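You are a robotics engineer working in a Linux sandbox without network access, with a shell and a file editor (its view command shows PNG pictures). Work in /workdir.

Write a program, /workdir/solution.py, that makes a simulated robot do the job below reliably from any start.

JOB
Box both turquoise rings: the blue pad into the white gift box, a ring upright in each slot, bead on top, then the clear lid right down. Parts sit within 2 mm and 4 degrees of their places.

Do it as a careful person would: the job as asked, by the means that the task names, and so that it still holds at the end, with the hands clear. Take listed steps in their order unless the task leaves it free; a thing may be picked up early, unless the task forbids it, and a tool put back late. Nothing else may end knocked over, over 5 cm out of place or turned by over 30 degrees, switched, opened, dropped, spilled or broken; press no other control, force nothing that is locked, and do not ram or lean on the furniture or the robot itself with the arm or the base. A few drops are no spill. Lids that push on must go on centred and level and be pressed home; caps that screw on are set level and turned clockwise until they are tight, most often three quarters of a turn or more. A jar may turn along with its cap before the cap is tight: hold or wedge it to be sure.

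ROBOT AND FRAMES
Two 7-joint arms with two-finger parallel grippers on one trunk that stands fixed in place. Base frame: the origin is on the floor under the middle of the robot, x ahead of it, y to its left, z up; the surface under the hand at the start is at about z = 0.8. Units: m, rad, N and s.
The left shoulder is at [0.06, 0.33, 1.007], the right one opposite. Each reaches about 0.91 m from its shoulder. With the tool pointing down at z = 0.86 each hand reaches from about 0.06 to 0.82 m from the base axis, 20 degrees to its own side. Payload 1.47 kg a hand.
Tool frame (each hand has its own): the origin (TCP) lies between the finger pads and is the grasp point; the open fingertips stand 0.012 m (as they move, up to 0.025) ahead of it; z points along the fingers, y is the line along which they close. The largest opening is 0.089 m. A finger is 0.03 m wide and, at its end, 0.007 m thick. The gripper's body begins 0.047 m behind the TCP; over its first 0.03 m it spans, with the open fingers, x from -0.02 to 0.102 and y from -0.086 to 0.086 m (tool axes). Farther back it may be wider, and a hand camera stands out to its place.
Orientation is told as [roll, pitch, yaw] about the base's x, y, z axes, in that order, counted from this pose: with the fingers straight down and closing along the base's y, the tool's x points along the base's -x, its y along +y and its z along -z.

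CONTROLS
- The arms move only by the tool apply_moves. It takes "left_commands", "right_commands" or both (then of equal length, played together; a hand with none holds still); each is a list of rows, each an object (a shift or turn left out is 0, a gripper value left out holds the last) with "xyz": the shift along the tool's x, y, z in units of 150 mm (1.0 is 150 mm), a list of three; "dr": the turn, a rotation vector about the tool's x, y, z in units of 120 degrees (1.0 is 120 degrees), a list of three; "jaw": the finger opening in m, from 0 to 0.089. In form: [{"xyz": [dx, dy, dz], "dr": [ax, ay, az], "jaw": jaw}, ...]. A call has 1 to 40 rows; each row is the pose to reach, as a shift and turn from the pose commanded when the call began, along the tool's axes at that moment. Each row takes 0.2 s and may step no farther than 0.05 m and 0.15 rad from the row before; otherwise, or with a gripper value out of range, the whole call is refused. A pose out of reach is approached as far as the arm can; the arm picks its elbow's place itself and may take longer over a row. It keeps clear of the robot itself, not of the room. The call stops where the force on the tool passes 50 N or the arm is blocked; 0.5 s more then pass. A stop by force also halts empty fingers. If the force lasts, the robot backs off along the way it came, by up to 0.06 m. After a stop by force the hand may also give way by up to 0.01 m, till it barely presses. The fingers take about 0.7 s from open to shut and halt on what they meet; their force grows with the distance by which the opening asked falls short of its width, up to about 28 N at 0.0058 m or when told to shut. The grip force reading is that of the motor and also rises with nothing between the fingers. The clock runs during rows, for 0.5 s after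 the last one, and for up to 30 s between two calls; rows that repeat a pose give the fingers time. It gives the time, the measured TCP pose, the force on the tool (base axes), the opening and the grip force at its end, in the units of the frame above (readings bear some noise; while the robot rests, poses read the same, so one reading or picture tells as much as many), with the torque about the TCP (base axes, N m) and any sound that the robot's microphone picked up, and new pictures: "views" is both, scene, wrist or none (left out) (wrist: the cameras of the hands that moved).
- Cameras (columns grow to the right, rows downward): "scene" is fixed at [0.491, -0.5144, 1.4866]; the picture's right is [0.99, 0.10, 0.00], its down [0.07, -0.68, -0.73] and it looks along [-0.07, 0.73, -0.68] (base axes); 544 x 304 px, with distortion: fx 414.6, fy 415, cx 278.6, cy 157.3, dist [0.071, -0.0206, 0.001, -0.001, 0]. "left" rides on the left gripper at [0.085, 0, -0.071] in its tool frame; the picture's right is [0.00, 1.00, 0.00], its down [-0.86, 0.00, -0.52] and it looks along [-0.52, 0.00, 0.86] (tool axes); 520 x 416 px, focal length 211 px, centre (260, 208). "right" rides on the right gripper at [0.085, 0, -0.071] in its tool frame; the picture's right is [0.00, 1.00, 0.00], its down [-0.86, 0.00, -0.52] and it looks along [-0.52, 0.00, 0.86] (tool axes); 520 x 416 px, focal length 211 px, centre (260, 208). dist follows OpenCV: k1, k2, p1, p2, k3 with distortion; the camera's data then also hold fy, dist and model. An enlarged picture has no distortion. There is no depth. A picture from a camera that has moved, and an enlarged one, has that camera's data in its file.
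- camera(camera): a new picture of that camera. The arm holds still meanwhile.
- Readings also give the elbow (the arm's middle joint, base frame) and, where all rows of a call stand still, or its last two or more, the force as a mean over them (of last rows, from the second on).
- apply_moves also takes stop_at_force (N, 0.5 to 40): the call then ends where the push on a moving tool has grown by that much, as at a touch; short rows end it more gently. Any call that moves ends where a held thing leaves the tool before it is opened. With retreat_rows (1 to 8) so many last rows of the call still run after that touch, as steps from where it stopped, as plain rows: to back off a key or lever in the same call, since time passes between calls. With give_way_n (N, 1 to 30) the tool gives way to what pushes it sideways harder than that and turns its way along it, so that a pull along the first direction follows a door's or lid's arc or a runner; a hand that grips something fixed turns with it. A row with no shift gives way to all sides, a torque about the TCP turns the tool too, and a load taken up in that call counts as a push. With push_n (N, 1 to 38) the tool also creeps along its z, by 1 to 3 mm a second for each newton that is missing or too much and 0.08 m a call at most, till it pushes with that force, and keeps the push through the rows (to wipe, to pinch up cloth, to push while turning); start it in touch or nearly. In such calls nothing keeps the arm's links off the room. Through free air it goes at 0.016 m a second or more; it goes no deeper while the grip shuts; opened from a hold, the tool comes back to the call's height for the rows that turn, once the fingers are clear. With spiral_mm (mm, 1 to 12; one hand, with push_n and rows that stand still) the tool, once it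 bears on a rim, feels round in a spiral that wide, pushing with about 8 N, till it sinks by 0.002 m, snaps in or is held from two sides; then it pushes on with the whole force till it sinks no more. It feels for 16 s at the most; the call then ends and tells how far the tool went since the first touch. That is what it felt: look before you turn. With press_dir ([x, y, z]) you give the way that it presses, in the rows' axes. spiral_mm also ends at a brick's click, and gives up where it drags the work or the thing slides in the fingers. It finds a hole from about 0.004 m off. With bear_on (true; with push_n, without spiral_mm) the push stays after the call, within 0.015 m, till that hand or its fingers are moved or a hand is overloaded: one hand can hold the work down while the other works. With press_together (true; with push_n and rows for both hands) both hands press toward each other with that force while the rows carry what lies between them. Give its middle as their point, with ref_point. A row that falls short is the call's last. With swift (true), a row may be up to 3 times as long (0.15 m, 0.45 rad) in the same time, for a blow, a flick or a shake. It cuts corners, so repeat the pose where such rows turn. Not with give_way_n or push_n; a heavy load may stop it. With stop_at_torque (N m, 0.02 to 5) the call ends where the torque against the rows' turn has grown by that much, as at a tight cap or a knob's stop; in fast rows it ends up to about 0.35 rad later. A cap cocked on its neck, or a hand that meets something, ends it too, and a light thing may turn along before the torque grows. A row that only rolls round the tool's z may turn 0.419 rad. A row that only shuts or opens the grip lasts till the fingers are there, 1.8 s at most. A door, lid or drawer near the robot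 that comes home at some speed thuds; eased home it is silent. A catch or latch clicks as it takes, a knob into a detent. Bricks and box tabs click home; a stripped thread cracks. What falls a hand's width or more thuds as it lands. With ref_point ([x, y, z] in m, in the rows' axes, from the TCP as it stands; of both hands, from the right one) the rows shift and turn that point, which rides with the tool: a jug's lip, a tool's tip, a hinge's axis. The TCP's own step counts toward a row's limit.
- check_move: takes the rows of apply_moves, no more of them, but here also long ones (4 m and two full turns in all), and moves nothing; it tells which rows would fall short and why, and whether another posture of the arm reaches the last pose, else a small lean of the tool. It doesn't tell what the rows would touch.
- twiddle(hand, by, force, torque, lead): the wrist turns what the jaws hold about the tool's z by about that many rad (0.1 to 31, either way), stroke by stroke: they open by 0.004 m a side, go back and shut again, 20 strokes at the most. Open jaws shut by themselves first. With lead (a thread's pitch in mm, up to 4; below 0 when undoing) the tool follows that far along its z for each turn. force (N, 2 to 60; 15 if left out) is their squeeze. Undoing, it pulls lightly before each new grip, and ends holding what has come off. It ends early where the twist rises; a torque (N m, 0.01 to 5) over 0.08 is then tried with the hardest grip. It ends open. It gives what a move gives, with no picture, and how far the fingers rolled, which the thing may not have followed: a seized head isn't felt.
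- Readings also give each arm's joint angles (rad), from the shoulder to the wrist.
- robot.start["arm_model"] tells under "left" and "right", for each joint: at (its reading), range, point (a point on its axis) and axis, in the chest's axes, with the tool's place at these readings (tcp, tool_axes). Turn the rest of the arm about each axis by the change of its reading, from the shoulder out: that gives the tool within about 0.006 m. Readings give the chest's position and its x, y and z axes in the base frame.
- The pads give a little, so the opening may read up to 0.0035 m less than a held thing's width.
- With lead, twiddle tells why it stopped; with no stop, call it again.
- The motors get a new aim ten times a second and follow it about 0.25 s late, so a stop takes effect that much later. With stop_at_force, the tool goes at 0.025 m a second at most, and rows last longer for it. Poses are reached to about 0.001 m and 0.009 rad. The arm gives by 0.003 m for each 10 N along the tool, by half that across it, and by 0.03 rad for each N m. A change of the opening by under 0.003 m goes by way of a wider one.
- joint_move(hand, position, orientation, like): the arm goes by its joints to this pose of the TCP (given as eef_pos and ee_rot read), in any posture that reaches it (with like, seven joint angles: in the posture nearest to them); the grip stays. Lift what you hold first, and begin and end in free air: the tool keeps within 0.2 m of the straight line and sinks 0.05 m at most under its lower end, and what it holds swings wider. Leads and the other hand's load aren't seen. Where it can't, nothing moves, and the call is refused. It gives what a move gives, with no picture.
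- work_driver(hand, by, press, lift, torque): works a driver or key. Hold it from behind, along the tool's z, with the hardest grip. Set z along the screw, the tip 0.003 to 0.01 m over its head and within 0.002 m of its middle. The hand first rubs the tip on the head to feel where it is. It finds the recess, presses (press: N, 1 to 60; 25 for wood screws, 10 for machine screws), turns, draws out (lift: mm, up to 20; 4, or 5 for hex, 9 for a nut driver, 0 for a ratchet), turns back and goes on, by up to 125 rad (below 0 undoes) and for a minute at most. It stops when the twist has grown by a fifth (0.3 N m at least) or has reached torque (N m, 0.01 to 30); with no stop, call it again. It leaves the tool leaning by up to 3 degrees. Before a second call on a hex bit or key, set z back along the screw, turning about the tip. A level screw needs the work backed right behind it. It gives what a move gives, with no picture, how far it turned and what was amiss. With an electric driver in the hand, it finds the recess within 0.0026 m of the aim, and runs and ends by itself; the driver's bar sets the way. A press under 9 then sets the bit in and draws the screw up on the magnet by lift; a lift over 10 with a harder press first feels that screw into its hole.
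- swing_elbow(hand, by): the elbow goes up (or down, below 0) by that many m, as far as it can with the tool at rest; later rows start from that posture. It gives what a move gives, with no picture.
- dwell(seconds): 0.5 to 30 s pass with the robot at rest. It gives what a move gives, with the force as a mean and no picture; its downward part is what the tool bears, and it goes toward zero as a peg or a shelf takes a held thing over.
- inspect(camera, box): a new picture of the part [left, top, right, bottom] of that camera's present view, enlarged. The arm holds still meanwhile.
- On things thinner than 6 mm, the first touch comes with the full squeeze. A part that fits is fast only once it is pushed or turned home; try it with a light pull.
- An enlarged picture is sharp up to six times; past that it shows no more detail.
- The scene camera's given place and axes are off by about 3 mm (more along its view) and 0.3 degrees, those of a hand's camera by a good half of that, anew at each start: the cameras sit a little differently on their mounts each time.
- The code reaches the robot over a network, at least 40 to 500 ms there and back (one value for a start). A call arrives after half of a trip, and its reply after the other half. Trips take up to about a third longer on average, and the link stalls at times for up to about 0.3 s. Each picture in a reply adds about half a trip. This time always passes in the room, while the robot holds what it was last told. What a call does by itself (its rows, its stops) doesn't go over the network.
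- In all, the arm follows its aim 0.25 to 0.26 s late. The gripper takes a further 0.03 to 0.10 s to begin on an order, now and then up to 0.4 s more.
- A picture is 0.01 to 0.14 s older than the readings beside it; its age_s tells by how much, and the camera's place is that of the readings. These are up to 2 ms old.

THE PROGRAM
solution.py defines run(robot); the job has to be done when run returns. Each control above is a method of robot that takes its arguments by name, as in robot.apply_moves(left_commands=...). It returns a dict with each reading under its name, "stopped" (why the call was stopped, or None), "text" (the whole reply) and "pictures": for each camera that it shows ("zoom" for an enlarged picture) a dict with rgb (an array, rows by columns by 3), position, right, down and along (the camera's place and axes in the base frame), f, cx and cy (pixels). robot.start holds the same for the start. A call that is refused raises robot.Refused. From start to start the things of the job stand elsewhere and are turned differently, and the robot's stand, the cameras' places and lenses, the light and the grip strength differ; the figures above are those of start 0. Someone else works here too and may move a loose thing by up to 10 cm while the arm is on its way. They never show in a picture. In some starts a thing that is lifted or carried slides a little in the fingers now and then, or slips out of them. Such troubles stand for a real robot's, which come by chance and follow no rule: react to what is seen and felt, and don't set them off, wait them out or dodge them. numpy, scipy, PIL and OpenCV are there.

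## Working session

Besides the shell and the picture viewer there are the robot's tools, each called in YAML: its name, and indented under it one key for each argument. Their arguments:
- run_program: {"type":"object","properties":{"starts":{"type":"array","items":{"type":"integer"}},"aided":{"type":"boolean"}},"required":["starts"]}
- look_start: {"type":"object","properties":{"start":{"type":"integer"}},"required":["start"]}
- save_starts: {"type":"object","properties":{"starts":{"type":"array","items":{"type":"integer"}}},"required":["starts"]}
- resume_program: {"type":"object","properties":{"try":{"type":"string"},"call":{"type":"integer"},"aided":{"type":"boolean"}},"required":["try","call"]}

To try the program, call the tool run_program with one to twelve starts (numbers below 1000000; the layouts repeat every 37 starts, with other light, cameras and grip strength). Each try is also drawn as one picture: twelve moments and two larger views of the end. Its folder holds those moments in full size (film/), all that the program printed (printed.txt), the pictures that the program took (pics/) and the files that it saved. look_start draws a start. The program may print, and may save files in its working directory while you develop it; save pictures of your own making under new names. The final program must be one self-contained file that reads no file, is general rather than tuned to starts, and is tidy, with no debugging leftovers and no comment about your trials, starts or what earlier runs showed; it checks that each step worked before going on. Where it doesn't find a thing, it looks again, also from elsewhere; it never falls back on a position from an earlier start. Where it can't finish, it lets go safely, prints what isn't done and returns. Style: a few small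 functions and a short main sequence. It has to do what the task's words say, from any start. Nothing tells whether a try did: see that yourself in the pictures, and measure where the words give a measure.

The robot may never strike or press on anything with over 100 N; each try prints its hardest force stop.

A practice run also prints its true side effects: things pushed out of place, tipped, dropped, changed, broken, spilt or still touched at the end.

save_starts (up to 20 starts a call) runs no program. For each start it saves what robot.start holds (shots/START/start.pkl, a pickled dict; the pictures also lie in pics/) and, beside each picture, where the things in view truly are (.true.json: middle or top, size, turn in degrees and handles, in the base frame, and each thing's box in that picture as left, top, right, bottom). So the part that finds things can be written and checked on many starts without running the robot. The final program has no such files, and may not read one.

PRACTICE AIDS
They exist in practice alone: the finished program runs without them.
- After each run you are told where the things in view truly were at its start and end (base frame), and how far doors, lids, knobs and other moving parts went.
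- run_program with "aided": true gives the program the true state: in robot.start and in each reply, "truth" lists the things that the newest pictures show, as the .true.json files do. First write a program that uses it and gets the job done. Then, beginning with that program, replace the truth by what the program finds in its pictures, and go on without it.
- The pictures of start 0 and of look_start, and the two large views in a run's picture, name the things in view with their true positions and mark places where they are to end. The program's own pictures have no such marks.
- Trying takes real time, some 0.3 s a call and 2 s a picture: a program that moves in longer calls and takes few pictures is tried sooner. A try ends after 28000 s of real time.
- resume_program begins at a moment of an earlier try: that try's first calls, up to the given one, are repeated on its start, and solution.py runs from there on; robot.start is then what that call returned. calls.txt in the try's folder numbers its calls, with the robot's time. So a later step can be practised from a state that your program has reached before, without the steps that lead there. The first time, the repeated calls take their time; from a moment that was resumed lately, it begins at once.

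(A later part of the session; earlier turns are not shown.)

run_program:
  starts: [5,1,2,4,6,7,8,11]

```text
start 5: the program ran to its end; ended at 425 s after 237 calls; force stops 0; side effects: none; picture: runs/016_start5/film.png
truly, at the start (base frame, m): gift box middle [0.667, 0.033, 0.809], turned 179.0 degrees; slotted pad middle [0.452, 0.058, 0.81], turned 99.0 degrees; turquoise ring middle [0.416, -0.106, 0.813], turned -130.0 degrees; turquoise ring middle [0.513, -0.006, 0.813], turned 175.0 degrees; clear lid middle [0.449, -0.176, 0.817], turned 169.0 degrees; drying cloth middle [0.551, 0.253, 0.801]; ring holder middle [0.496, -0.027, 0.809], turned -100.0 degrees; side nippers middle [0.476, -0.394, 0.806], turned 92.0 degrees; side nippers handle middle [0.514, -0.399, 0.806], turned to 25.0 degrees (shut 25.0, open 0.0); lamp shade middle [0.617, -0.493, 1.149], turned to 0.0 degrees (shut -40.0, open 40.0)
truly, at the end (base frame, m): gift box middle [0.668, 0.033, 0.809], turned 180.0 degrees; slotted pad middle [0.669, 0.033, 0.814], turned 0.0 degrees; turquoise ring middle [0.67, 0.044, 0.826], turned 180.0 degrees; turquoise ring middle [0.669, 0.023, 0.826], turned -1.0 degrees; clear lid middle [0.668, 0.033, 0.829], turned 90.0 degrees; side nippers middle [0.476, -0.394, 0.806], turned 92.0 degrees; side nippers handle middle [0.514, -0.399, 0.806], turned to 25.0 degrees (shut 25.0, open 0.0); drying cloth middle [0.551, 0.253, 0.801]; lamp shade middle [0.617, -0.493, 1.149], turned to 0.0 degrees (shut -40.0, open 40.0); ring holder middle [0.497, -0.027, 0.809], turned -99.0 degrees; round-nose pliers handle middle [0.674, -0.4, 0.806], turned to 18.3 degrees (shut 18.0, open 0.0); crimping pliers middle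 [0.548, -0.588, 0.805], turned 10.0 degrees; round-nose pliers middle [0.704, -0.374, 0.805], turned -32.0 degrees; flat-nose pliers middle [0.689, -0.482, 0.805], turned -6.0 degrees; crimping pliers handle middle [0.546, -0.618, 0.805], turned to 15.8 degrees (shut 16.0, open 0.0)
truly, parts that move: side nippers handle turns from 25 (shut) to 0 (open) degrees: 25 at the start, 25 to 25 on the way, 25 at the end; lamp shade turns from -40 (shut) to 40 (open) degrees: 0 at the start, 0 to 0 on the way, 0 at the end; round-nose pliers handle turns from 18 (shut) to 0 (open) degrees: 18.3 at the start, 18.3 to 18.3 on the way, 18.3 at the end; crimping pliers handle turns from 16 (shut) to 0 (open) degrees: 15.8 at the start, 15.8 to 15.8 on the way, 15.8 at the end
[105] Trouble: the left hand was stopped on its way
[425] Both rings are boxed.

start 1: the program ran to its end; ended at 306 s after 168 calls; force stops 0; side effects: none; picture: runs/016_start1/film.png
truly, at the start (base frame, m): gift box middle [0.617, 0.17, 0.809], turned 133.0 degrees; slotted pad middle [0.456, 0.195, 0.81], turned -93.0 degrees; turquoise ring middle [0.4, 0.018, 0.813], turned 169.0 degrees; turquoise ring middle [0.592, 0.041, 0.813], turned 1.0 degrees; clear lid middle [0.494, -0.029, 0.817], turned -55.0 degrees; ring holder middle [0.47, 0.083, 0.809], turned -90.0 degrees; drying cloth middle [0.551, 0.353, 0.801]; side nippers middle [0.476, -0.294, 0.806], turned 92.0 degrees; side nippers handle middle [0.514, -0.299, 0.806], turned to 25.0 degrees (shut 25.0, open 0.0); lamp shade middle [0.617, -0.393, 1.149], turned to 0.0 degrees (shut -40.0, open 40.0)
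truly, at the end (base frame, m): gift box middle [0.618, 0.168, 0.809], turned 133.0 degrees; slotted pad middle [0.618, 0.168, 0.814], turned -137.0 degrees; turquoise ring middle [0.611, 0.175, 0.826], turned -136.0 degrees; turquoise ring middle [0.626, 0.16, 0.826], turned 43.0 degrees; clear lid middle [0.618, 0.168, 0.829], turned -47.0 degrees; side nippers middle [0.476, -0.294, 0.806], turned 92.0 degrees; side nippers handle middle [0.514, -0.299, 0.806], turned to 25.0 degrees (shut 25.0, open 0.0); lamp shade middle [0.617, -0.393, 1.149], turned to 0.0 degrees (shut -40.0, open 40.0); drying cloth middle [0.551, 0.353, 0.801]; ring holder middle [0.47, 0.083, 0.809], turned -90.0 degrees; crimping pliers middle [0.548, -0.488, 0.805], turned 10.0 degrees; crimping pliers handle middle [0.546, -0.518, 0.805], turned to 15.8 degrees (shut 16.0, open 0.0); round-nose pliers handle middle [0.674, -0.3, 0.806], turned to 18.3 degrees (shut 18.0, open 0.0); flat-nose pliers middle [0.689, -0.382, 0.805], turned -6.0 degrees; flat-nose pliers handle middle [0.676, -0.413, 0.806], turned to 13.4 degrees (shut 13.0, open 0.0); round-nose pliers middle [0.704, -0.274, 0.805], turned -32.0 degrees
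truly, parts that move: side nippers handle turns from 25 (shut) to 0 (open) degrees: 25 at the start, 25 to 25 on the way, 25 at the end; lamp shade turns from -40 (shut) to 40 (open) degrees: 0 at the start, 0 to 0 on the way, 0 at the end; round-nose pliers handle turns from 18 (shut) to 0 (open) degrees: 18.3 at the start, 18.3 to 18.3 on the way, 18.3 at the end; crimping pliers handle turns from 16 (shut) to 0 (open) degrees: 15.8 at the start, 15.8 to 15.8 on the way, 15.8 at the end; flat-nose pliers handle turns from 13 (shut) to 0 (open) degrees: 13.4 at the start, 13.4 to 13.4 on the way, 13.4 at the end
[306] Both rings are boxed.

start 2: the program ran to its end; ended at 262 s after 153 calls; force stops 0; side effects: none; picture: runs/016_start2/film.png
truly, at the start (base frame, m): gift box middle [0.609, -0.031, 0.809], turned 61.0 degrees; slotted pad middle [0.53, 0.074, 0.81], turned -101.0 degrees; turquoise ring middle [0.433, -0.117, 0.813], turned 62.0 degrees; turquoise ring middle [0.47, -0.057, 0.813], turned 18.0 degrees; clear lid middle [0.533, -0.144, 0.817], turned -166.0 degrees; ring holder middle [0.47, -0.017, 0.809], turned -90.0 degrees; side nippers middle [0.476, -0.394, 0.806], turned 92.0 degrees; side nippers handle middle [0.514, -0.399, 0.806], turned to 25.0 degrees (shut 25.0, open 0.0); drying cloth middle [0.551, 0.253, 0.801]; round-nose pliers handle middle [0.674, -0.4, 0.806], turned to 18.3 degrees (shut 18.0, open 0.0); round-nose pliers middle [0.704, -0.374, 0.805], turned -32.0 degrees
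truly, at the end (base frame, m): gift box middle [0.61, -0.032, 0.809], turned 61.0 degrees; slotted pad middle [0.61, -0.032, 0.814], turned -119.0 degrees; turquoise ring middle [0.619, -0.037, 0.826], turned 61.0 degrees; turquoise ring middle [0.601, -0.027, 0.826], turned 61.0 degrees; clear lid middle [0.61, -0.032, 0.829], turned 151.0 degrees; side nippers middle [0.476, -0.394, 0.806], turned 92.0 degrees; side nippers handle middle [0.514, -0.399, 0.806], turned to 25.0 degrees (shut 25.0, open 0.0); drying cloth middle [0.551, 0.253, 0.801]; ring holder middle [0.47, -0.017, 0.809], turned -90.0 degrees; round-nose pliers handle middle [0.674, -0.4, 0.806], turned to 18.3 degrees (shut 18.0, open 0.0); round-nose pliers middle [0.704, -0.374, 0.805], turned -32.0 degrees; flat-nose pliers middle [0.689, -0.482, 0.805], turned -6.0 degrees; crimping pliers handle middle [0.546, -0.618, 0.805], turned to 15.8 degrees (shut 16.0, open 0.0)
truly, parts that move: side nippers handle turns from 25 (shut) to 0 (open) degrees: 25 at the start, 25 to 25 on the way, 25 at the end; round-nose pliers handle turns from 18 (shut) to 0 (open) degrees: 18.3 at the start, 18.3 to 18.3 on the way, 18.3 at the end; flat-nose pliers handle turns from 13 (shut) to 0 (open) degrees: 13.4 at the start, 13.4 to 13.4 on the way, 13.4 at the end; crimping pliers handle turns from 16 (shut) to 0 (open) degrees: 15.8 at the start, 15.8 to 15.8 on the way, 15.8 at the end
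[262] Both rings are boxed.

start 4: the program ran to its end; ended at 270 s after 163 calls; force stops 0; side effects: none; picture: runs/016_start4/film.png
truly, at the start (base frame, m): gift box middle [0.586, -0.13, 0.809], turned -3.0 degrees; slotted pad middle [0.668, -0.01, 0.81], turned -120.0 degrees; turquoise ring middle [0.451, 0.063, 0.813], turned -49.0 degrees; turquoise ring middle [0.545, -0.027, 0.82], turned -97.0 degrees; clear lid middle [0.465, -0.104, 0.817], turned -131.0 degrees; ring holder middle [0.525, -0.024, 0.809], turned -97.0 degrees; drying cloth middle [0.551, 0.253, 0.801]; side nippers middle [0.476, -0.394, 0.806], turned 92.0 degrees; lamp shade middle [0.617, -0.493, 1.149], turned to 0.0 degrees (shut -40.0, open 40.0); side nippers handle middle [0.514, -0.399, 0.806], turned to 25.0 degrees (shut 25.0, open 0.0)
truly, at the end (base frame, m): gift box middle [0.59, -0.13, 0.809], turned -4.0 degrees; slotted pad middle [0.59, -0.13, 0.814], turned -94.0 degrees; turquoise ring middle [0.58, -0.129, 0.826], turned -95.0 degrees; turquoise ring middle [0.601, -0.131, 0.826], turned -94.0 degrees; clear lid middle [0.59, -0.13, 0.829], turned 176.0 degrees; side nippers middle [0.476, -0.394, 0.806], turned 92.0 degrees; side nippers handle middle [0.514, -0.399, 0.806], turned to 25.0 degrees (shut 25.0, open 0.0); drying cloth middle [0.551, 0.253, 0.801]; lamp shade middle [0.617, -0.493, 1.149], turned to 0.0 degrees (shut -40.0, open 40.0); ring holder middle [0.524, -0.024, 0.809], turned -98.0 degrees; round-nose pliers handle middle [0.674, -0.4, 0.806], turned to 18.3 degrees (shut 18.0, open 0.0); crimping pliers middle [0.548, -0.588, 0.805], turned 10.0 degrees; round-nose pliers middle [0.704, -0.374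, 0.805], turned -32.0 degrees; flat-nose pliers middle [0.689, -0.482, 0.805], turned -6.0 degrees; crimping pliers handle middle [0.546, -0.618, 0.805], turned to 15.8 degrees (shut 16.0, open 0.0)
truly, parts that move: lamp shade turns from -40 (shut) to 40 (open) degrees: 0 at the start, 0 to 0 on the way, 0 at the end; side nippers handle turns from 25 (shut) to 0 (open) degrees: 25 at the start, 25 to 25 on the way, 25 at the end; round-nose pliers handle turns from 18 (shut) to 0 (open) degrees: 18.3 at the start, 18.3 to 18.3 on the way, 18.3 at the end; crimping pliers handle turns from 16 (shut) to 0 (open) degrees: 15.8 at the start, 15.8 to 15.8 on the way, 15.8 at the end; flat-nose pliers handle turns from 13 (shut) to 0 (open) degrees: 13.4 at the start, 13.4 to 13.4 on the way, 13.4 at the end
[270] Both rings are boxed.

start 6: the program ran to its end; ended at 444 s after 227 calls; force stops 0; side effects: none; picture: runs/016_start6/film.png
truly, at the start (base frame, m): gift box middle [0.695, 0.063, 0.809], turned -24.0 degrees; slotted pad middle [0.591, 0.129, 0.81], turned -13.0 degrees; turquoise ring middle [0.51, -0.098, 0.813], turned -24.0 degrees; turquoise ring middle [0.585, -0.034, 0.813], turned -78.0 degrees; clear lid middle [0.696, -0.083, 0.817], turned 175.0 degrees; ring holder middle [0.52, 0.033, 0.809], turned -90.0 degrees; drying cloth middle [0.601, 0.303, 0.801]; side nippers middle [0.527, -0.344, 0.806], turned 92.0 degrees; side nippers handle middle [0.564, -0.349, 0.806], turned to 25.0 degrees (shut 25.0, open 0.0)
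truly, at the end (base frame, m): gift box middle [0.695, 0.062, 0.809], turned -25.0 degrees; slotted pad middle [0.696, 0.062, 0.814], turned 155.0 degrees; turquoise ring middle [0.699, 0.072, 0.826], turned -25.0 degrees; turquoise ring middle [0.692, 0.052, 0.826], turned -26.0 degrees; clear lid middle [0.695, 0.061, 0.829], turned -115.0 degrees; side nippers middle [0.527, -0.344, 0.806], turned 92.0 degrees; side nippers handle middle [0.564, -0.349, 0.806], turned to 25.0 degrees (shut 25.0, open 0.0); drying cloth middle [0.601, 0.303, 0.801]; ring holder middle [0.52, 0.033, 0.809], turned -90.0 degrees; crimping pliers middle [0.598, -0.538, 0.805], turned 10.0 degrees; crimping pliers handle middle [0.597, -0.567, 0.805], turned to 15.8 degrees (shut 16.0, open 0.0); round-nose pliers handle middle [0.724, -0.349, 0.806], turned to 18.3 degrees (shut 18.0, open 0.0)
truly, parts that move: side nippers handle turns from 25 (shut) to 0 (open) degrees: 25 at the start, 25 to 25 on the way, 25 at the end; round-nose pliers handle turns from 18 (shut) to 0 (open) degrees: 18.3 at the start, 18.3 to 18.3 on the way, 18.3 at the end; crimping pliers handle turns from 16 (shut) to 0 (open) degrees: 15.8 at the start, 15.8 to 15.8 on the way, 15.8 at the end
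[90] Trouble: the fingers did not get round the pad
[444] Both rings are boxed.

start 7: the program ran to its end; ended at 302 s after 188 calls; force stops 0; side effects: none; picture: runs/016_start7/film.png
truly, at the start (base frame, m): gift box middle [0.612, 0.043, 0.809], turned 78.0 degrees; slotted pad middle [0.488, 0.0, 0.81], turned -112.0 degrees; turquoise ring middle [0.416, -0.017, 0.813], turned 129.0 degrees; turquoise ring middle [0.583, -0.034, 0.813], turned 26.0 degrees; clear lid middle [0.564, -0.165, 0.817], turned 143.0 degrees; drying cloth middle [0.551, 0.203, 0.801]; ring holder middle [0.47, -0.067, 0.809], turned -90.0 degrees; side nippers middle [0.476, -0.444, 0.806], turned 92.0 degrees; side nippers handle middle [0.514, -0.449, 0.806], turned to 25.0 degrees (shut 25.0, open 0.0)
truly, at the end (base frame, m): gift box middle [0.61, 0.044, 0.809], turned 77.0 degrees; slotted pad middle [0.61, 0.044, 0.814], turned -103.0 degrees; turquoise ring middle [0.6, 0.046, 0.826], turned 76.0 degrees; turquoise ring middle [0.621, 0.042, 0.826], turned 75.0 degrees; clear lid middle [0.61, 0.044, 0.829], turned 167.0 degrees; side nippers middle [0.476, -0.444, 0.806], turned 92.0 degrees; side nippers handle middle [0.514, -0.449, 0.806], turned to 25.0 degrees (shut 25.0, open 0.0); drying cloth middle [0.551, 0.203, 0.801]; ring holder middle [0.47, -0.067, 0.809], turned -90.0 degrees; round-nose pliers handle middle [0.674, -0.45, 0.806], turned to 18.3 degrees (shut 18.0, open 0.0); round-nose pliers middle [0.704, -0.424, 0.805], turned -32.0 degrees
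truly, parts that move: side nippers handle turns from 25 (shut) to 0 (open) degrees: 25 at the start, 25 to 25 on the way, 25 at the end; round-nose pliers handle turns from 18 (shut) to 0 (open) degrees: 18.3 at the start, 18.3 to 18.3 on the way, 18.3 at the end
[287] Trouble: the right hand did not get where it was sent
[291] Trouble: the right hand did not get where it was sent
[294] Trouble: the right hand did not get where it was sent
[297] Trouble: the right hand did not get where it was sent
[302] Not in place: lid

start 8: the program ran to its end; ended at 246 s after 137 calls; force stops 0; side effects: none; picture: runs/016_start8/film.png
truly, at the start (base frame, m): gift box middle [0.59, -0.028, 0.809], turned -54.0 degrees; slotted pad middle [0.515, 0.17, 0.81], turned -101.0 degrees; turquoise ring middle [0.52, 0.089, 0.82], turned -115.0 degrees; turquoise ring middle [0.631, 0.197, 0.813], turned -103.0 degrees; clear lid middle [0.717, -0.011, 0.817], turned -136.0 degrees; ring holder middle [0.539, 0.08, 0.809], turned -115.0 degrees; side nippers middle [0.527, -0.294, 0.806], turned 92.0 degrees; side nippers handle middle [0.564, -0.299, 0.806], turned to 25.0 degrees (shut 25.0, open 0.0); drying cloth middle [0.601, 0.353, 0.801]; lamp shade middle [0.667, -0.393, 1.149], turned to 0.0 degrees (shut -40.0, open 40.0); round-nose pliers middle [0.754, -0.274, 0.805], turned -32.0 degrees; round-nose pliers handle middle [0.724, -0.299, 0.806], turned to 18.3 degrees (shut 18.0, open 0.0)
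truly, at the end (base frame, m): gift box middle [0.59, -0.029, 0.809], turned -54.0 degrees; slotted pad middle [0.591, -0.029, 0.814], turned -144.0 degrees; turquoise ring middle [0.597, -0.037, 0.826], turned -144.0 degrees; turquoise ring middle [0.584, -0.021, 0.826], turned -145.0 degrees; clear lid middle [0.59, -0.029, 0.829], turned -54.0 degrees; side nippers middle [0.527, -0.294, 0.806], turned 92.0 degrees; side nippers handle middle [0.564, -0.299, 0.806], turned to 25.0 degrees (shut 25.0, open 0.0); lamp shade middle [0.667, -0.393, 1.149], turned to 0.0 degrees (shut -40.0, open 40.0); drying cloth middle [0.601, 0.353, 0.801]; ring holder middle [0.539, 0.08, 0.809], turned -115.0 degrees; crimping pliers middle [0.598, -0.488, 0.805], turned 10.0 degrees; crimping pliers handle middle [0.597, -0.517, 0.805], turned to 15.8 degrees (shut 16.0, open 0.0); round-nose pliers handle middle [0.724, -0.299, 0.806], turned to 18.3 degrees (shut 18.0, open 0.0); flat-nose pliers middle [0.739, -0.382, 0.805], turned -6.0 degrees
truly, parts that move: side nippers handle turns from 25 (shut) to 0 (open) degrees: 25 at the start, 25 to 25 on the way, 25 at the end; lamp shade turns from -40 (shut) to 40 (open) degrees: 0 at the start, 0 to 0 on the way, 0 at the end; round-nose pliers handle turns from 18 (shut) to 0 (open) degrees: 18.3 at the start, 18.3 to 18.3 on the way, 18.3 at the end; crimping pliers handle turns from 16 (shut) to 0 (open) degrees: 15.8 at the start, 15.8 to 15.8 on the way, 15.8 at the end
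[246] Both rings are boxed.

start 11: the program ran to its end; ended at 450 s after 207 calls; force stops 0; side effects: none; picture: runs/016_start11/film.png
truly, at the start (base frame, m): gift box middle [0.677, -0.067, 0.809], turned -6.0 degrees; slotted pad middle [0.715, 0.028, 0.81], turned 39.0 degrees; turquoise ring middle [0.524, -0.077, 0.813], turned 176.0 degrees; turquoise ring middle [0.58, 0.044, 0.813], turned -152.0 degrees; clear lid middle [0.645, -0.2, 0.817], turned -147.0 degrees; ring holder middle [0.57, -0.017, 0.809], turned -90.0 degrees; drying cloth middle [0.651, 0.253, 0.801]; side nippers middle [0.576, -0.394, 0.806], turned 92.0 degrees
truly, at the end (base frame, m): gift box middle [0.676, -0.066, 0.809], turned -7.0 degrees; slotted pad middle [0.677, -0.066, 0.814], turned 84.0 degrees; turquoise ring middle [0.687, -0.068, 0.826], turned -96.0 degrees; turquoise ring middle [0.666, -0.066, 0.826], turned -96.0 degrees; clear lid middle [0.677, -0.066, 0.829], turned 83.0 degrees; side nippers middle [0.576, -0.394, 0.806], turned 92.0 degrees; side nippers handle middle [0.614, -0.399, 0.806], turned to 25.0 degrees (shut 25.0, open 0.0); drying cloth middle [0.651, 0.253, 0.801]; lamp shade middle [0.717, -0.493, 1.149], turned to 0.0 degrees (shut -40.0, open 40.0); ring holder middle [0.57, -0.017, 0.809], turned -90.0 degrees
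truly, parts that move: side nippers handle turns from 25 (shut) to 0 (open) degrees: 25 at the start, 25 to 25 on the way, 25 at the end; round-nose pliers handle turns from 18 (shut) to 0 (open) degrees: 18.3 at the start, 18.3 to 18.3 on the way, 18.3 at the end; lamp shade turns from -40 (shut) to 40 (open) degrees: 0 at the start, 0 to 0 on the way, 0 at the end
[102] Trouble: the left hand was stopped on its way
[450] Both rings are boxed.
```

```bash
cd /workdir && ls && wc -l src/*.py && cat src/a_geom.py src/c_arm.py
```

```text
build.sh
dev
pics
runs
shots
solution.py
src
start0
summ.py
view
  240 src/a_geom.py
  299 src/b_vision.py
  174 src/c_arm.py
  164 src/d_bench.py
  175 src/e_plan.py
  200 src/f_steps.py
 1252 total
"""Box two rings: the pad into the gift box, a ring into each slot, the lid on top.

Lengths are in mm and angles in degrees; a pose is a 4 x 4 matrix in the base frame.
Every part is found by fitting its outline to pictures from the hand cameras.
"""
from collections import Counter, namedtuple
from functools import cache
from heapq import heapify, heappop, heappush
from itertools import product

import cv2
import numpy as np
from numpy.linalg import inv, norm
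from scipy.spatial.transform import Rotation

TABLE = 800.0


class Trouble(Exception):
    """A step did not work out; it can be tried again after a new look."""


# ---------------------------------------------------------------- poses

def shift(x=0.0, y=0.0, z=0.0):
    pose = np.eye(4)
    pose[:3, 3] = x, y, z
    return pose


def turn(x=0.0, y=0.0, z=0.0):
    """The turn by a rotation vector."""
    pose = np.eye(4)
    pose[:3, :3] = Rotation.from_rotvec([x, y, z], degrees=True).as_matrix()
    return pose


def turn_of(pose):
    return Rotation.from_matrix(pose[:3, :3]).as_rotvec(degrees=True)


def moved(pose, points):
    return np.asarray(points, float) @ pose[:3, :3].T + pose[:3, 3]


def unit(vectors):
    return vectors / np.maximum(norm(vectors, axis=-1, keepdims=True), 1e-9)


def heading(pose):
    return np.degrees(np.arctan2(pose[1, 0], pose[0, 0]))


def tilt(pose):
    return np.degrees(np.arccos(np.clip(pose[2, 2], -1, 1)))


def levelled(pose):
    return shift(*pose[:3, 3]) @ turn(z=heading(pose))


def gap(a, b):
    """Distance and angle between two poses."""
    step = inv(a) @ b
    return norm(step[:3, 3]), norm(turn_of(step))


# ---------------------------------------------------------------- shapes

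def cuboid(x, y, z):
    """Lowest and highest corner, from three ranges; a number stands for plus and minus."""
    return np.array([(-r, r) if np.isscalar(r) else sorted(r) for r in (x, y, z)], float).T


def corners(solid):
    return np.array(list(product(*solid.T)))


def walls(inner, outer, top):
    ranges = [(inner, outer), (-inner, -outer)]
    return ([cuboid(r, outer, (0, top)) for r in ranges]
            + [cuboid(outer, r, (0, top)) for r in ranges])


def rectangle(x, y, z, y0=0.0):
    ends = [(x, y0 + y, z), (-x, y0 + y, z), (-x, y0 - y, z), (x, y0 - y, z)]
    return list(zip(ends, ends[1:] + ends[:1]))


def wireframe(x, y, top):
    posts = [((a, b, 0), (a, b, top)) for a in (x, -x) for b in (y, -y)]
    return rectangle(x, y, 0) + rectangle(x, y, top) + posts


def surface(solids, spacing=4.0):
    """Points spread over the faces of solids."""
    points = []
    for solid in solids:
        grid = np.array(list(product(*(np.linspace(low, high, int((high - low) / spacing) + 2)
                                       for low, high in solid.T))))
        points.append(grid[((grid == solid[0]) | (grid == solid[1])).any(1)])
    return np.vstack(points)


def along_lines(lines, spacing):
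    """Evenly spaced points on line segments, and the lines' directions there."""
    points, directions = [], []
    for start, end in np.array(lines, float):
        count = max(2, round(norm(end - start) / spacing))
        points += list(start + np.outer((np.arange(count) + 1) / (count + 1), end - start))
        directions += [unit(end - start)] * count
    return np.array(points), np.array(directions)


def hidden(points, eye, solids):
    """Which points cannot be seen from the eye because a solid is in between."""
    covered = np.zeros(len(points), bool)
    rays = eye - points + 1e-9
    for low, high in solids:
        a, b = (low + 0.2 - points) / rays, (high - 0.2 - points) / rays
        enter, leave = np.minimum(a, b).max(1), np.maximum(a, b).min(1)
        covered |= (enter < leave) & (leave > 0) & (enter < 1)
    return covered


class Block:
    """A part with straight edges; its origin is the middle of its foot.

    It looks the same after a turn by `period`. A part that is carried may also stand `raised`
    above the table, in the box.
    """

    def __init__(self, solids, lines, cue, period, raised=None, clear=False):
        self.solids, self.cue, self.period = solids, cue, period
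        self.raised, self.clear = raised, clear
        self.points, self.directions = along_lines(lines, 3.0)
        self.corners = np.vstack([corners(solid) for solid in solids])
        self.half, self.height = self.corners.max(0)[:2], self.corners[:, 2].max()
        self.middle = np.array([0, 0, self.height / 2])
        self.radius = norm(self.corners - self.middle, axis=1).max()
        self.skin = surface([cuboid(*self.half + 0.3, (0, self.height + 0.3))])

    def turned_like(self, pose, other):
        """Of the poses that look like this one, the one turned least from another."""
        return pose @ turn(z=self.period * round((heading(other) - heading(pose)) / self.period))

    def outline(self, eye, view):
        """Edge points and directions seen from the eye, by the colour cue that shows them."""
        seen = ~hidden(self.points, eye, self.solids)
        return [("colour", self.points[seen], self.directions[seen])]


def support(normals, half, power):
    """The points of a rounded cushion at which it has these outward normals."""
    dual = power / (power - 1)
    size = np.abs(normals * half) + 1e-9
    scale = (size ** dual).sum(-1, keepdims=True) ** (1 / power)
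    return half * np.sign(normals) * size ** (dual - 1) / scale


class Ring:
    """The origin is the middle of the band, y goes through the hole, z points at the bead."""

    band_radius, band_section = 9.2, np.array([0.6, 1.45])
    bead, bead_half, bead_power = np.array([0, 0, 12.8]), np.array([7.45, 5.5, 2.6]), 2.8
    solids = [cuboid(9.8, 1.5, 9.8), cuboid(7.5, 5.5, (9.8, 16))]
    skin = surface(solids)
    middle, radius, clear = np.array([0, 0, 3.0]), 15.0, False

    def band(self, count):
        """Points on the middle line of the band, and its directions there."""
        angle = np.radians(np.linspace(40, 320, count))
        sin, cos, zero = np.sin(angle), np.cos(angle), np.zeros(count)
        return self.band_radius * np.c_[sin, zero, cos], np.c_[cos, zero, -sin]

    def outline(self, eye, view):
        sight = unit(eye - self.bead)
        first = unit(np.cross(sight, [0.3, 0.5, 0.8]))
        angle = np.linspace(0, 2 * np.pi, 40, endpoint=False)[:, None]
        normals = np.cos(angle) * first + np.sin(angle) * np.cross(sight, first)
        bead = self.bead + support(normals, self.bead_half, self.bead_power)
        line, directions = self.band(36)
        across = unit(np.cross(directions, eye - line))
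        section = np.c_[(across * unit(line)).sum(1), across[:, 1]]
        section = support(section, self.band_section, 3.0)
        edge = section[:, :1] * unit(line) + section[:, 1:] * [0, 1, 0]
        band, directions = np.vstack([line + edge, line - edge]), np.vstack([directions] * 2)
        seen = ~hidden(band, eye, [cuboid(7.8, 5.8, (9.5, 15.5))])
        return [("turquoise", bead, np.cross(sight, normals)),
                ("colour", band[seen], directions[seen])]


def fingertip(opening):
    """How far the fingertips stand ahead of the TCP; the fingers swing on links."""
    return np.sqrt(55.0 ** 2 - (opening / 2 - 9.0) ** 2) - 29.9


def finger_solids(opening):
    tip, solids = fingertip(opening), []
    for side in (1, -1):
        face = side * opening / 2
        solids += [cuboid(15.5, (face, face + 7 * side), (tip - 40, tip)),
                   cuboid(15.5, (face, face + 14 * side), (tip - 60, tip - 15))]
    return solids


class Fingers:
    """The outline of a hand's own fingers, by which its camera is calibrated."""

    def outline(self, eye, view):
        tip, lines = fingertip(view.opening) - 0.9, []
        for side in (1, -1):
            face, plate, back = side * (view.opening / 2 + np.array([0, 2.5, 6.93]))
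            lines += [((15.85, plate, tip - 1.1), (15.85, back, tip - 1.1)),
                      ((15.85, back, tip - 1.1), (15.85, back, tip - 13)),
                      ((-14.45, face, tip - 4), (-14.45, face, tip - 33))]
            if view.opening > 40:
                lines += [((12, face, tip), (-12, face, tip))]
        return [("colour", *along_lines(lines, 1.0))]


PAD_SLOT, HOLDER_SLOT = 10.45, 20.9    # from the part's middle, along its y
SLOT_DEPTH, BOX_FLOOR, BOX_SHOULDER, BOX_RIM = 11.0, 3.8, 11.8, 18.4


def slot_lines(y, top):
    return rectangle(10.55, 2.45, top, y) + rectangle(10.55, 2.45, top, -y)


PAD = Block([cuboid(22.2, 22.2, (0, 19.4))],
            wireframe(22.2, 22.2, 19.4) + slot_lines(PAD_SLOT, 19.4), "blue", 180, BOX_FLOOR)
HOLDER = Block([cuboid(18.8, 41.6, (0, 17.8))],
               wireframe(18.8, 41.6, 17.8) + slot_lines(HOLDER_SLOT, 17.8), "brown", 180)
BOX = Block([cuboid(28.8, 28.8, (0, BOX_FLOOR))] + walls(22.8, 28.8, BOX_SHOULDER)
            + walls(22.8, 25.4, BOX_RIM),
            wireframe(28.8, 28.8, BOX_SHOULDER) + rectangle(25.4, 25.4, BOX_RIM)
            + rectangle(22.8, 22.8, BOX_RIM), "blue", 90)
LID = Block([cuboid(28.8, 28.8, (0, 34.6))],
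            wireframe(28.8, 28.8, 34.6), "dim", 90, BOX_SHOULDER, clear=True)
RING = Ring()


# ---------------------------------------------------------------- the arms

DOWN = np.diag([-1.0, 1.0, -1.0, 1.0])    # the tool with its fingers straight down
WIDE = 88.0                               # finger opening that clears the camera's view
CLEAR = TABLE + 46                        # nothing on the bench stands as high as this
STRETCH = 625.0                           # the farthest that a wrist gets from its shoulder
BODY = np.vstack([corners(solid) for solid in (
    cuboid(20, 75, (-47, -80)), cuboid(40, 65, (-80, -260)),
    cuboid((-52, -20), 18, (-78, -122)), cuboid((68, 100), 16, (-62, -100)))])


def lowest(pose, points):
    """The height of the lowest of these points, in a pose or a stack of them."""
    return (pose[..., 2, :3] @ points.T).min(-1) + pose[..., 2, 3]


def finger_corners(opening):
    return np.vstack([corners(solid) for solid in finger_solids(opening)])


# A part in the fingers: its pose in the tool frame, its width, and the pose it was taken from.
Load = namedtuple("Load", "part held width origin")


class Arm:
    """One arm with its gripper and camera."""

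    def __init__(self, robot, side):
        self.robot, self.side, self.sign = robot, side, 1 if side == "left" else -1
        self.shoulder = 1000 * np.array(robot.start["chest position"]) + [60, 330 * self.sign, 0]
        self.rest = shift(360, 300 * self.sign, TABLE + 250) @ turn(z=20 * self.sign) @ DOWN
        self.read(robot.start)
        self.aim, self.lens = self.pose, robot.start["pictures"][side]
        camera = shift(*1000 * np.array(self.lens["position"]))
        axes = np.array([self.lens[axis] for axis in ("right", "down", "along")]).T
        camera[:3, :3] = Rotation.from_matrix(axes).as_matrix()
        self.mount, self.calibrated = inv(self.pose) @ camera, False
        self.load = None

    def read(self, reply):
        pose = shift(*1000 * np.array(reply[self.side + "_eef_pos"]))
        pose[:3, :3] = Rotation.from_euler("xyz", reply[self.side + "_ee_rot"]).as_matrix()
        self.pose, self.opening = pose @ DOWN, 1000 * reply[self.side + "_opening"]
        self.force = np.array(reply[self.side + "_force"])

    def bearing(self, place):
        return np.degrees(np.arctan2(*(place - self.shoulder).T[1::-1]))

    def twist(self, pose):
        """How far the wrist is turned from the arm's direction, in a pose or a stack of them."""
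        yaw = np.arctan2(-pose[..., 1, 0] - pose[..., 0, 1], pose[..., 1, 1] - pose[..., 0, 0])
        return (self.sign * (np.degrees(yaw) - self.bearing(pose[..., :3, 3])) + 40) % 360 - 40

    def stretch(self, pose):
        """The distance from the shoulder to the wrist, in a pose or a stack of them."""
        axis = pose[..., :3, 2]
        flange = pose[..., :3, 3] - 247 * axis - self.shoulder
        across = flange - (flange * axis).sum(-1, keepdims=True) * axis
        return norm(flange - 76 * unit(across), axis=-1)

    def facing(self, place, twist):
        """A pose at a place with this twist, leaning outward as far as the reach demands."""
        ahead = shift(*place) @ turn(z=self.bearing(np.array(place)))
        poses = [ahead @ turn(y=-lean) @ turn(z=self.sign * twist) @ DOWN for lean in range(0, 36, 5)]
        return next((pose for pose in poses if self.stretch(pose) < STRETCH - 10), poses[-1])

    def path(self, start, goal, step, swing=7.5):
        """Poses along a straight line, turning the way that the wrist's range allows."""
        ends = []
        for pose in (start, goal):
            yaw = self.bearing(pose[:3, 3]) + self.sign * self.twist(pose)
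            ends.append(np.r_[pose[:3, 3], yaw, turn_of(turn(z=-yaw) @ pose @ DOWN)])
        way = ends[1] - ends[0]
        count = max(norm(way[:3]) / step, (abs(way[3]) + norm(way[4:])) / swing)
        return [shift(*at[:3]) @ turn(z=at[3]) @ turn(*at[4:]) @ DOWN
                for at in np.linspace(*ends, int(count) + 2)[1:]]

    def commands(self, poses, **more):
        steps = [inv(self.aim) @ pose for pose in poses]
        return {self.side + "_commands": [
            dict(xyz=(step[:3, 3] / 150).tolist(), dr=(turn_of(step) / 120).tolist(), **more)
            for step in steps]}

    def reaches(self, poses):
        """Whether the robot expects to get through these poses in their order."""
        rows = [row for start, goal in zip([self.aim] + poses, poses)
                for row in self.path(start, goal, 300, 60)]
        return "fall short" not in self.robot.check_move(**self.commands(rows))["text"]

    def play(self, poses, jaw=None, **options):
        """Run through poses in one call; tells why it stopped early, or None."""
        more = {} if jaw is None else {"jaw": float(np.clip(jaw, 0, WIDE)) / 1000}
        reply = self.robot.apply_moves(**self.commands(poses, **more), **options)
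        self.read(reply)
        self.aim = self.pose if reply["stopped"] else poses[-1]
        return reply["stopped"]

    def follow(self, poses, jaw=None):
        """Run through poses in free air, and learn from where the hand comes to rest."""
        poses = poses + poses[-1:] * 2
        for first in range(0, len(poses), 20):
            if self.play(poses[first:first + 20], jaw):
                raise Trouble(f"the {self.side} hand was stopped on its way")
        miss = inv(self.aim) @ self.pose
        share = 1.0 if norm(miss[:3, 3]) > 2.5 or norm(turn_of(miss)) > 1.5 else 0.3
        self.aim = self.aim @ shift(*share * miss[:3, 3]) @ turn(*share * turn_of(miss))
        return share < 1

    def move(self, goal, jaw=None, step=35.0):
        if not any(self.follow(self.path(self.aim, goal, step), jaw) for _ in range(3)):
            raise Trouble(f"the {self.side} hand did not get where it was sent")

    def above(self, pose):
        """The pose raised until the hand and its load clear everything on the bench."""
        points = [BODY, finger_corners(20)]
        if self.load:
            points.append(moved(self.load.held, self.load.part.shape.skin))
        return shift(z=max(0, CLEAR - lowest(pose, np.vstack(points)))) @ pose

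    def travel(self, goal, jaw=None):
        """Rise, cross the bench and stop over a goal."""
        if self.above(self.aim)[2, 3] > self.aim[2, 3] + 2:
            self.move(self.above(self.aim), step=10)
        goal = self.above(goal)
        if not self.follow([self.above(pose) for pose in self.path(self.aim, goal, 30)], jaw):
            self.move(goal)

    def settle(self, goal, tolerance):
        """Get the measured pose onto the goal; the arm ignores small steps, so it hops."""
        for attempt in range(10):
            miss = norm((goal - self.pose)[:3, 3] * [1, 1, 0.4])
            if miss < tolerance + 0.03 * attempt and gap(goal, self.pose)[1] < 0.7:
                return
            self.follow([shift(z=2.5) @ goal, goal])

    def feel(self, goal, force=3.0, step=1.0):
        """Go toward a goal until something pushes back; tells how far above it the hand is."""
        poses = self.path(self.aim, goal, max(step, gap(self.aim, goal)[0] / 37))
        self.play(poses + [goal], stop_at_force=force)
        return self.pose[2, 3] - goal[2, 3]

    def grip(self, jaw):
        self.play([self.aim] * 3, jaw)

    def holds(self, width):
        return -3.8 < self.opening - width < 2

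    def look(self, point=None, radius=None):
        """The camera's whole view, or an enlarged one of a ball round a point."""
        camera = self.pose @ self.mount
        if point is None:
            picture = self.robot.camera(camera=self.side)["pictures"][self.side]
            return View(picture, camera, self.pose, self.opening)
        whole, size = View(self.lens, camera, self.pose, 0), np.array(self.lens["rgb"].shape[1::-1])
        half = size * np.clip(1.1 * radius * whole.scale(point) / size[1], 1 / 12, 0.5)
        corner = np.clip(whole.project(point) - half, 0, size - 2 * half)
        box = np.r_[corner.astype(int), corner.astype(int) + (2 * half).astype(int)].tolist()
        picture = self.robot.inspect(camera=self.side, box=box)["pictures"]["zoom"]
        return View(picture, camera, self.pose, self.opening)

    def calibrate(self):
        """Find where the camera really sits, from the outline of the hand's own fingers."""
        views = []
        for jaw in (20, 75):
            self.grip(jaw)
            view = self.look(moved(self.pose, [0, 0, 8]), 21 + 0.44 * jaw)
            view.covers = []
            views.append(view)
        pose, quality = refine(Fingers(), self.pose, views, (4, 4, 4, 0.15, 0.15, 0.15),
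                               reaches=(7, 5, 3, 1.5, 0.7, 0.5))
        if quality > 0.8:
            self.mount, self.calibrated = inv(pose) @ self.pose @ self.mount, True
```

```bash
cd /workdir && cat src/f_steps.py
```

```text
# ---------------------------------------------------------------- taking and placing

# Where to aim, in the part's x and y, on one try after another when it meets the rim.
RING_TRIES = [(0, y) for y in (0, 1.2, -1.2, 0.5, -0.5, 2.3, -2.3, 1.5, -1.5)]
BLOCK_TRIES = [(0, 0)] * 3 + list(product((0.6, -0.6), repeat=2))


def check_place(bench, arm, part):
    """A last look from above the grasp: someone may have moved the part."""
    view, before = arm.look(part.middle, part.shape.radius + 8), part.pose
    if part.shape is RING:
        fit = refine(RING, part.pose, [view], (0.6, 0.6, 0.6, 0.3, 0.3, 0.3), bench.covers(part))
    else:
        fit = fit_block(part.shape, part.pose, [view], bench.covers(part))
    distance, angle = gap(before, fit.pose)
    if fit.quality < GOOD or distance > 5 or angle > 6:
        raise Trouble(f"the {part.name} is not where it was")
    part.pose = fit.pose


def centred(part, tool):
    """A part's pose in the tool frame after the fingers have shut; a standing ring tips."""
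    held = inv(tool) @ part.pose
    if part.shape is RING and tilt(part.pose) < 20:
        bead, foot = moved(held, [RING.bead, (0, 0, -9.8)])
        swing = np.degrees(np.cross(bead - foot, (0, -bead[1], 0))) / norm(bead - foot) ** 2
        return shift(*foot) @ turn(*swing) @ shift(*-foot) @ held
    return shift(y=-moved(held, part.shape.middle)[1]) @ held


def take(bench, part, route):
    arm, grasp = route.arm, route.grasp
    arm.travel(part.pose @ grasp.hold, WIDE)
    check_place(bench, arm, part)
    goal, part.sure, part.placed = part.pose @ grasp.hold, False, False
    arm.move(arm.above(goal), route.opening)
    if arm.feel(shift(z=4) @ goal, step=2.5) > 2 or arm.feel(goal, 2.5) > 2:
        raise Trouble(f"the fingers did not get round the {part.name}")
    arm.settle(goal, 0.4 if part.shape is RING else 0.8)
    arm.grip(grasp.width - 5)
    if not arm.holds(grasp.width):
        raise Trouble(f"the fingers did not close on the {part.name}")
    arm.load = Load(part, centred(part, arm.pose), grasp.width, part.pose)


def check_load(arm):
    """Measure how the part sits in the fingers now."""
    part = arm.load.part
    part.pose = arm.pose @ arm.load.held
    view = arm.look(part.middle, part.shape.radius + 6)
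    fit = refine(part.shape, part.pose, [view], (0.5,) * 6)
    if fit.quality < 0.75:
        starts = scattered(part.shape, part.pose, 20, 4, 6)
        fit = best([fit] + [refine(part.shape, start, [view], (3,) * 6) for start in starts])
    if fit.quality < 0.5 or not arm.holds(arm.load.width):
        raise Trouble(f"the {part.name} has slipped")
    part.pose, arm.load = fit.pose, arm.load._replace(held=inv(arm.pose) @ fit.pose)


def check_host(bench, arm, host):
    """Measure the part that takes the load; follow it, with what is in it, if it was moved."""
    before = host.pose
    if not bench.refit(host, [arm.look(host.middle, host.shape.radius + 8)]):
        riders = [(part, inv(before) @ part.pose) for part in bench.others(arm.load.part)
                  if part.near(host, 28)]
        for part, _ in riders:
            part.pose, part.sure = None, False
        found = bench.seek_block(host, arm, arm.look())
        if found is None:
            raise Trouble(f"the {host.name} is not where it was")
        for part, offset in riders:
            part.pose = host.shape.turned_like(found, before) @ offset
    return gap(before, host.pose)[0] < 4 and gap(before, host.pose)[1] < 5


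def insert(arm, seat, aside=(0, 0)):
    """Lower the load into its seat, or a little aside of it; tells whether it went in."""
    goal, way_in = place_of(seat) @ shift(*aside) @ inv(arm.load.held), seat.depth - seat.drop
    rim = shift(z=way_in + 2) @ goal
    arm.move(arm.above(goal))
    if arm.feel(rim, step=2.5) > 2:
        return False
    arm.settle(rim, 0.35)
    return any(arm.feel(shift(z=-2) @ goal, force) - 2 < max(2, 0.4 * way_in) for force in (3, 6))


def release(bench, arm):
    (part, held, width, _), arm.load = arm.load, None
    part.pose = arm.pose @ held
    for ring in bench.rings:
        ring.sure = ring.sure and not ring.near(part, 60)
    arm.grip(room(arm.pose, width, obstacles(bench, part), (8, 3.5))[1] or width + 3.5)
    arm.move(arm.above(arm.aim), step=6)


def transfer(bench, part, seats):
    """Take a part to one of these seats, or a step toward that."""
    route = choose(bench, part, seats)
    arm, seat = route.arm, route.seat
    take(bench, part, route)
    for aside in RING_TRIES if part.shape is RING else BLOCK_TRIES:
        arm.travel(place_of(seat) @ inv(arm.load.held))
        check_load(arm)
        if (seat.host is None or check_host(bench, arm, seat.host)) and insert(arm, seat, aside):
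            if seat.host is bench.box and part is bench.lid:
                arm.feel(shift(z=-5) @ arm.aim, 8)
            return release(bench, arm)
    raise Trouble(f"the {part.name} would not go into its place")


def recover(bench):
    """Put back what is still held, free the hands, and trust no pose any more."""
    for arm in bench.arms:
        if arm.load and arm.holds(arm.load.width):
            seat = Seat(None, arm.load.origin, SLOT_DEPTH)
            try:
                arm.travel(seat.pose @ inv(arm.load.held))
                insert(arm, seat)
            finally:
                release(bench, arm)
        elif arm.load:
            arm.load.part.pose, arm.load = None, None
        if arm.above(arm.aim)[2, 3] > arm.aim[2, 3] + 2:
            arm.grip(arm.opening + 4)
            arm.move(arm.above(arm.aim), step=6)
    for part in bench.parts:
        part.sure = False
    bench.rings.reverse()    # one may be in the way of the other


# ---------------------------------------------------------------- the job

def seated(bench, part):
    """Whether a part was last seen in one of its seats; a ring is judged mainly by its bead."""
    point, angles = (RING.bead, (15, 7, 7)) if part.shape is RING else (np.zeros(3), 3.5)
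    for seat in seats_of(bench, part):
        step = inv(levelled(seat.host.pose) @ seat.pose) @ part.pose
        if all(abs(moved(step, point) - point) < 1.5) and all(abs(turn_of(step)) < angles):
            return True
    return False


def check(bench, part):
    """Whether a part is in its place; it gets a close look unless that is beyond doubt."""
    if not (part.sure and part.placed):
        bench.find(part)
        if not part.near(bench.box, 25):
            bench.find(bench.box)
        part.placed = seated(bench, part)
    return part.placed


def advance(bench):
    """Do the next step of the job; tells whether all is done instead."""
    lid, contents = bench.lid, [bench.pad] + bench.rings
    if lid.pose is None:
        bench.survey()
    if lid.near(bench.box, 50):
        if check(bench, lid) and all(part.placed for part in contents):
            return True
        if lid.near(bench.box, 50):
            transfer(bench, lid, free_seats(bench, lid))
            return False
    for part in contents + [lid]:
        if not check(bench, part):
            transfer(bench, part, seats_of(bench, part))
            return False
    return True


def finish(bench):
    """Leave the hands empty and clear of the bench."""
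    recover(bench)
    for arm in bench.arms:
        arm.travel(arm.rest, WIDE)


def run(robot):
    bench, troubles, troubled = Bench(robot), Counter(), False
    for _ in range(24):
        try:
            if troubled:
                recover(bench)
            troubled = False
            if advance(bench):
                break
        except (Trouble, robot.Refused) as trouble:
            print("Trouble:", trouble)
            troubles[str(trouble)] += 1
            troubled = True
            if troubles[str(trouble)] > 3:
                break
    try:
        finish(bench)
    except (Trouble, robot.Refused) as trouble:
        print("The hands may not be clear:", trouble)
    undone = [part.name for part in (bench.pad, *bench.rings, bench.lid) if not part.placed]
    print("Not in place: " + ", ".join(undone) if undone else "Both rings are boxed.")
```

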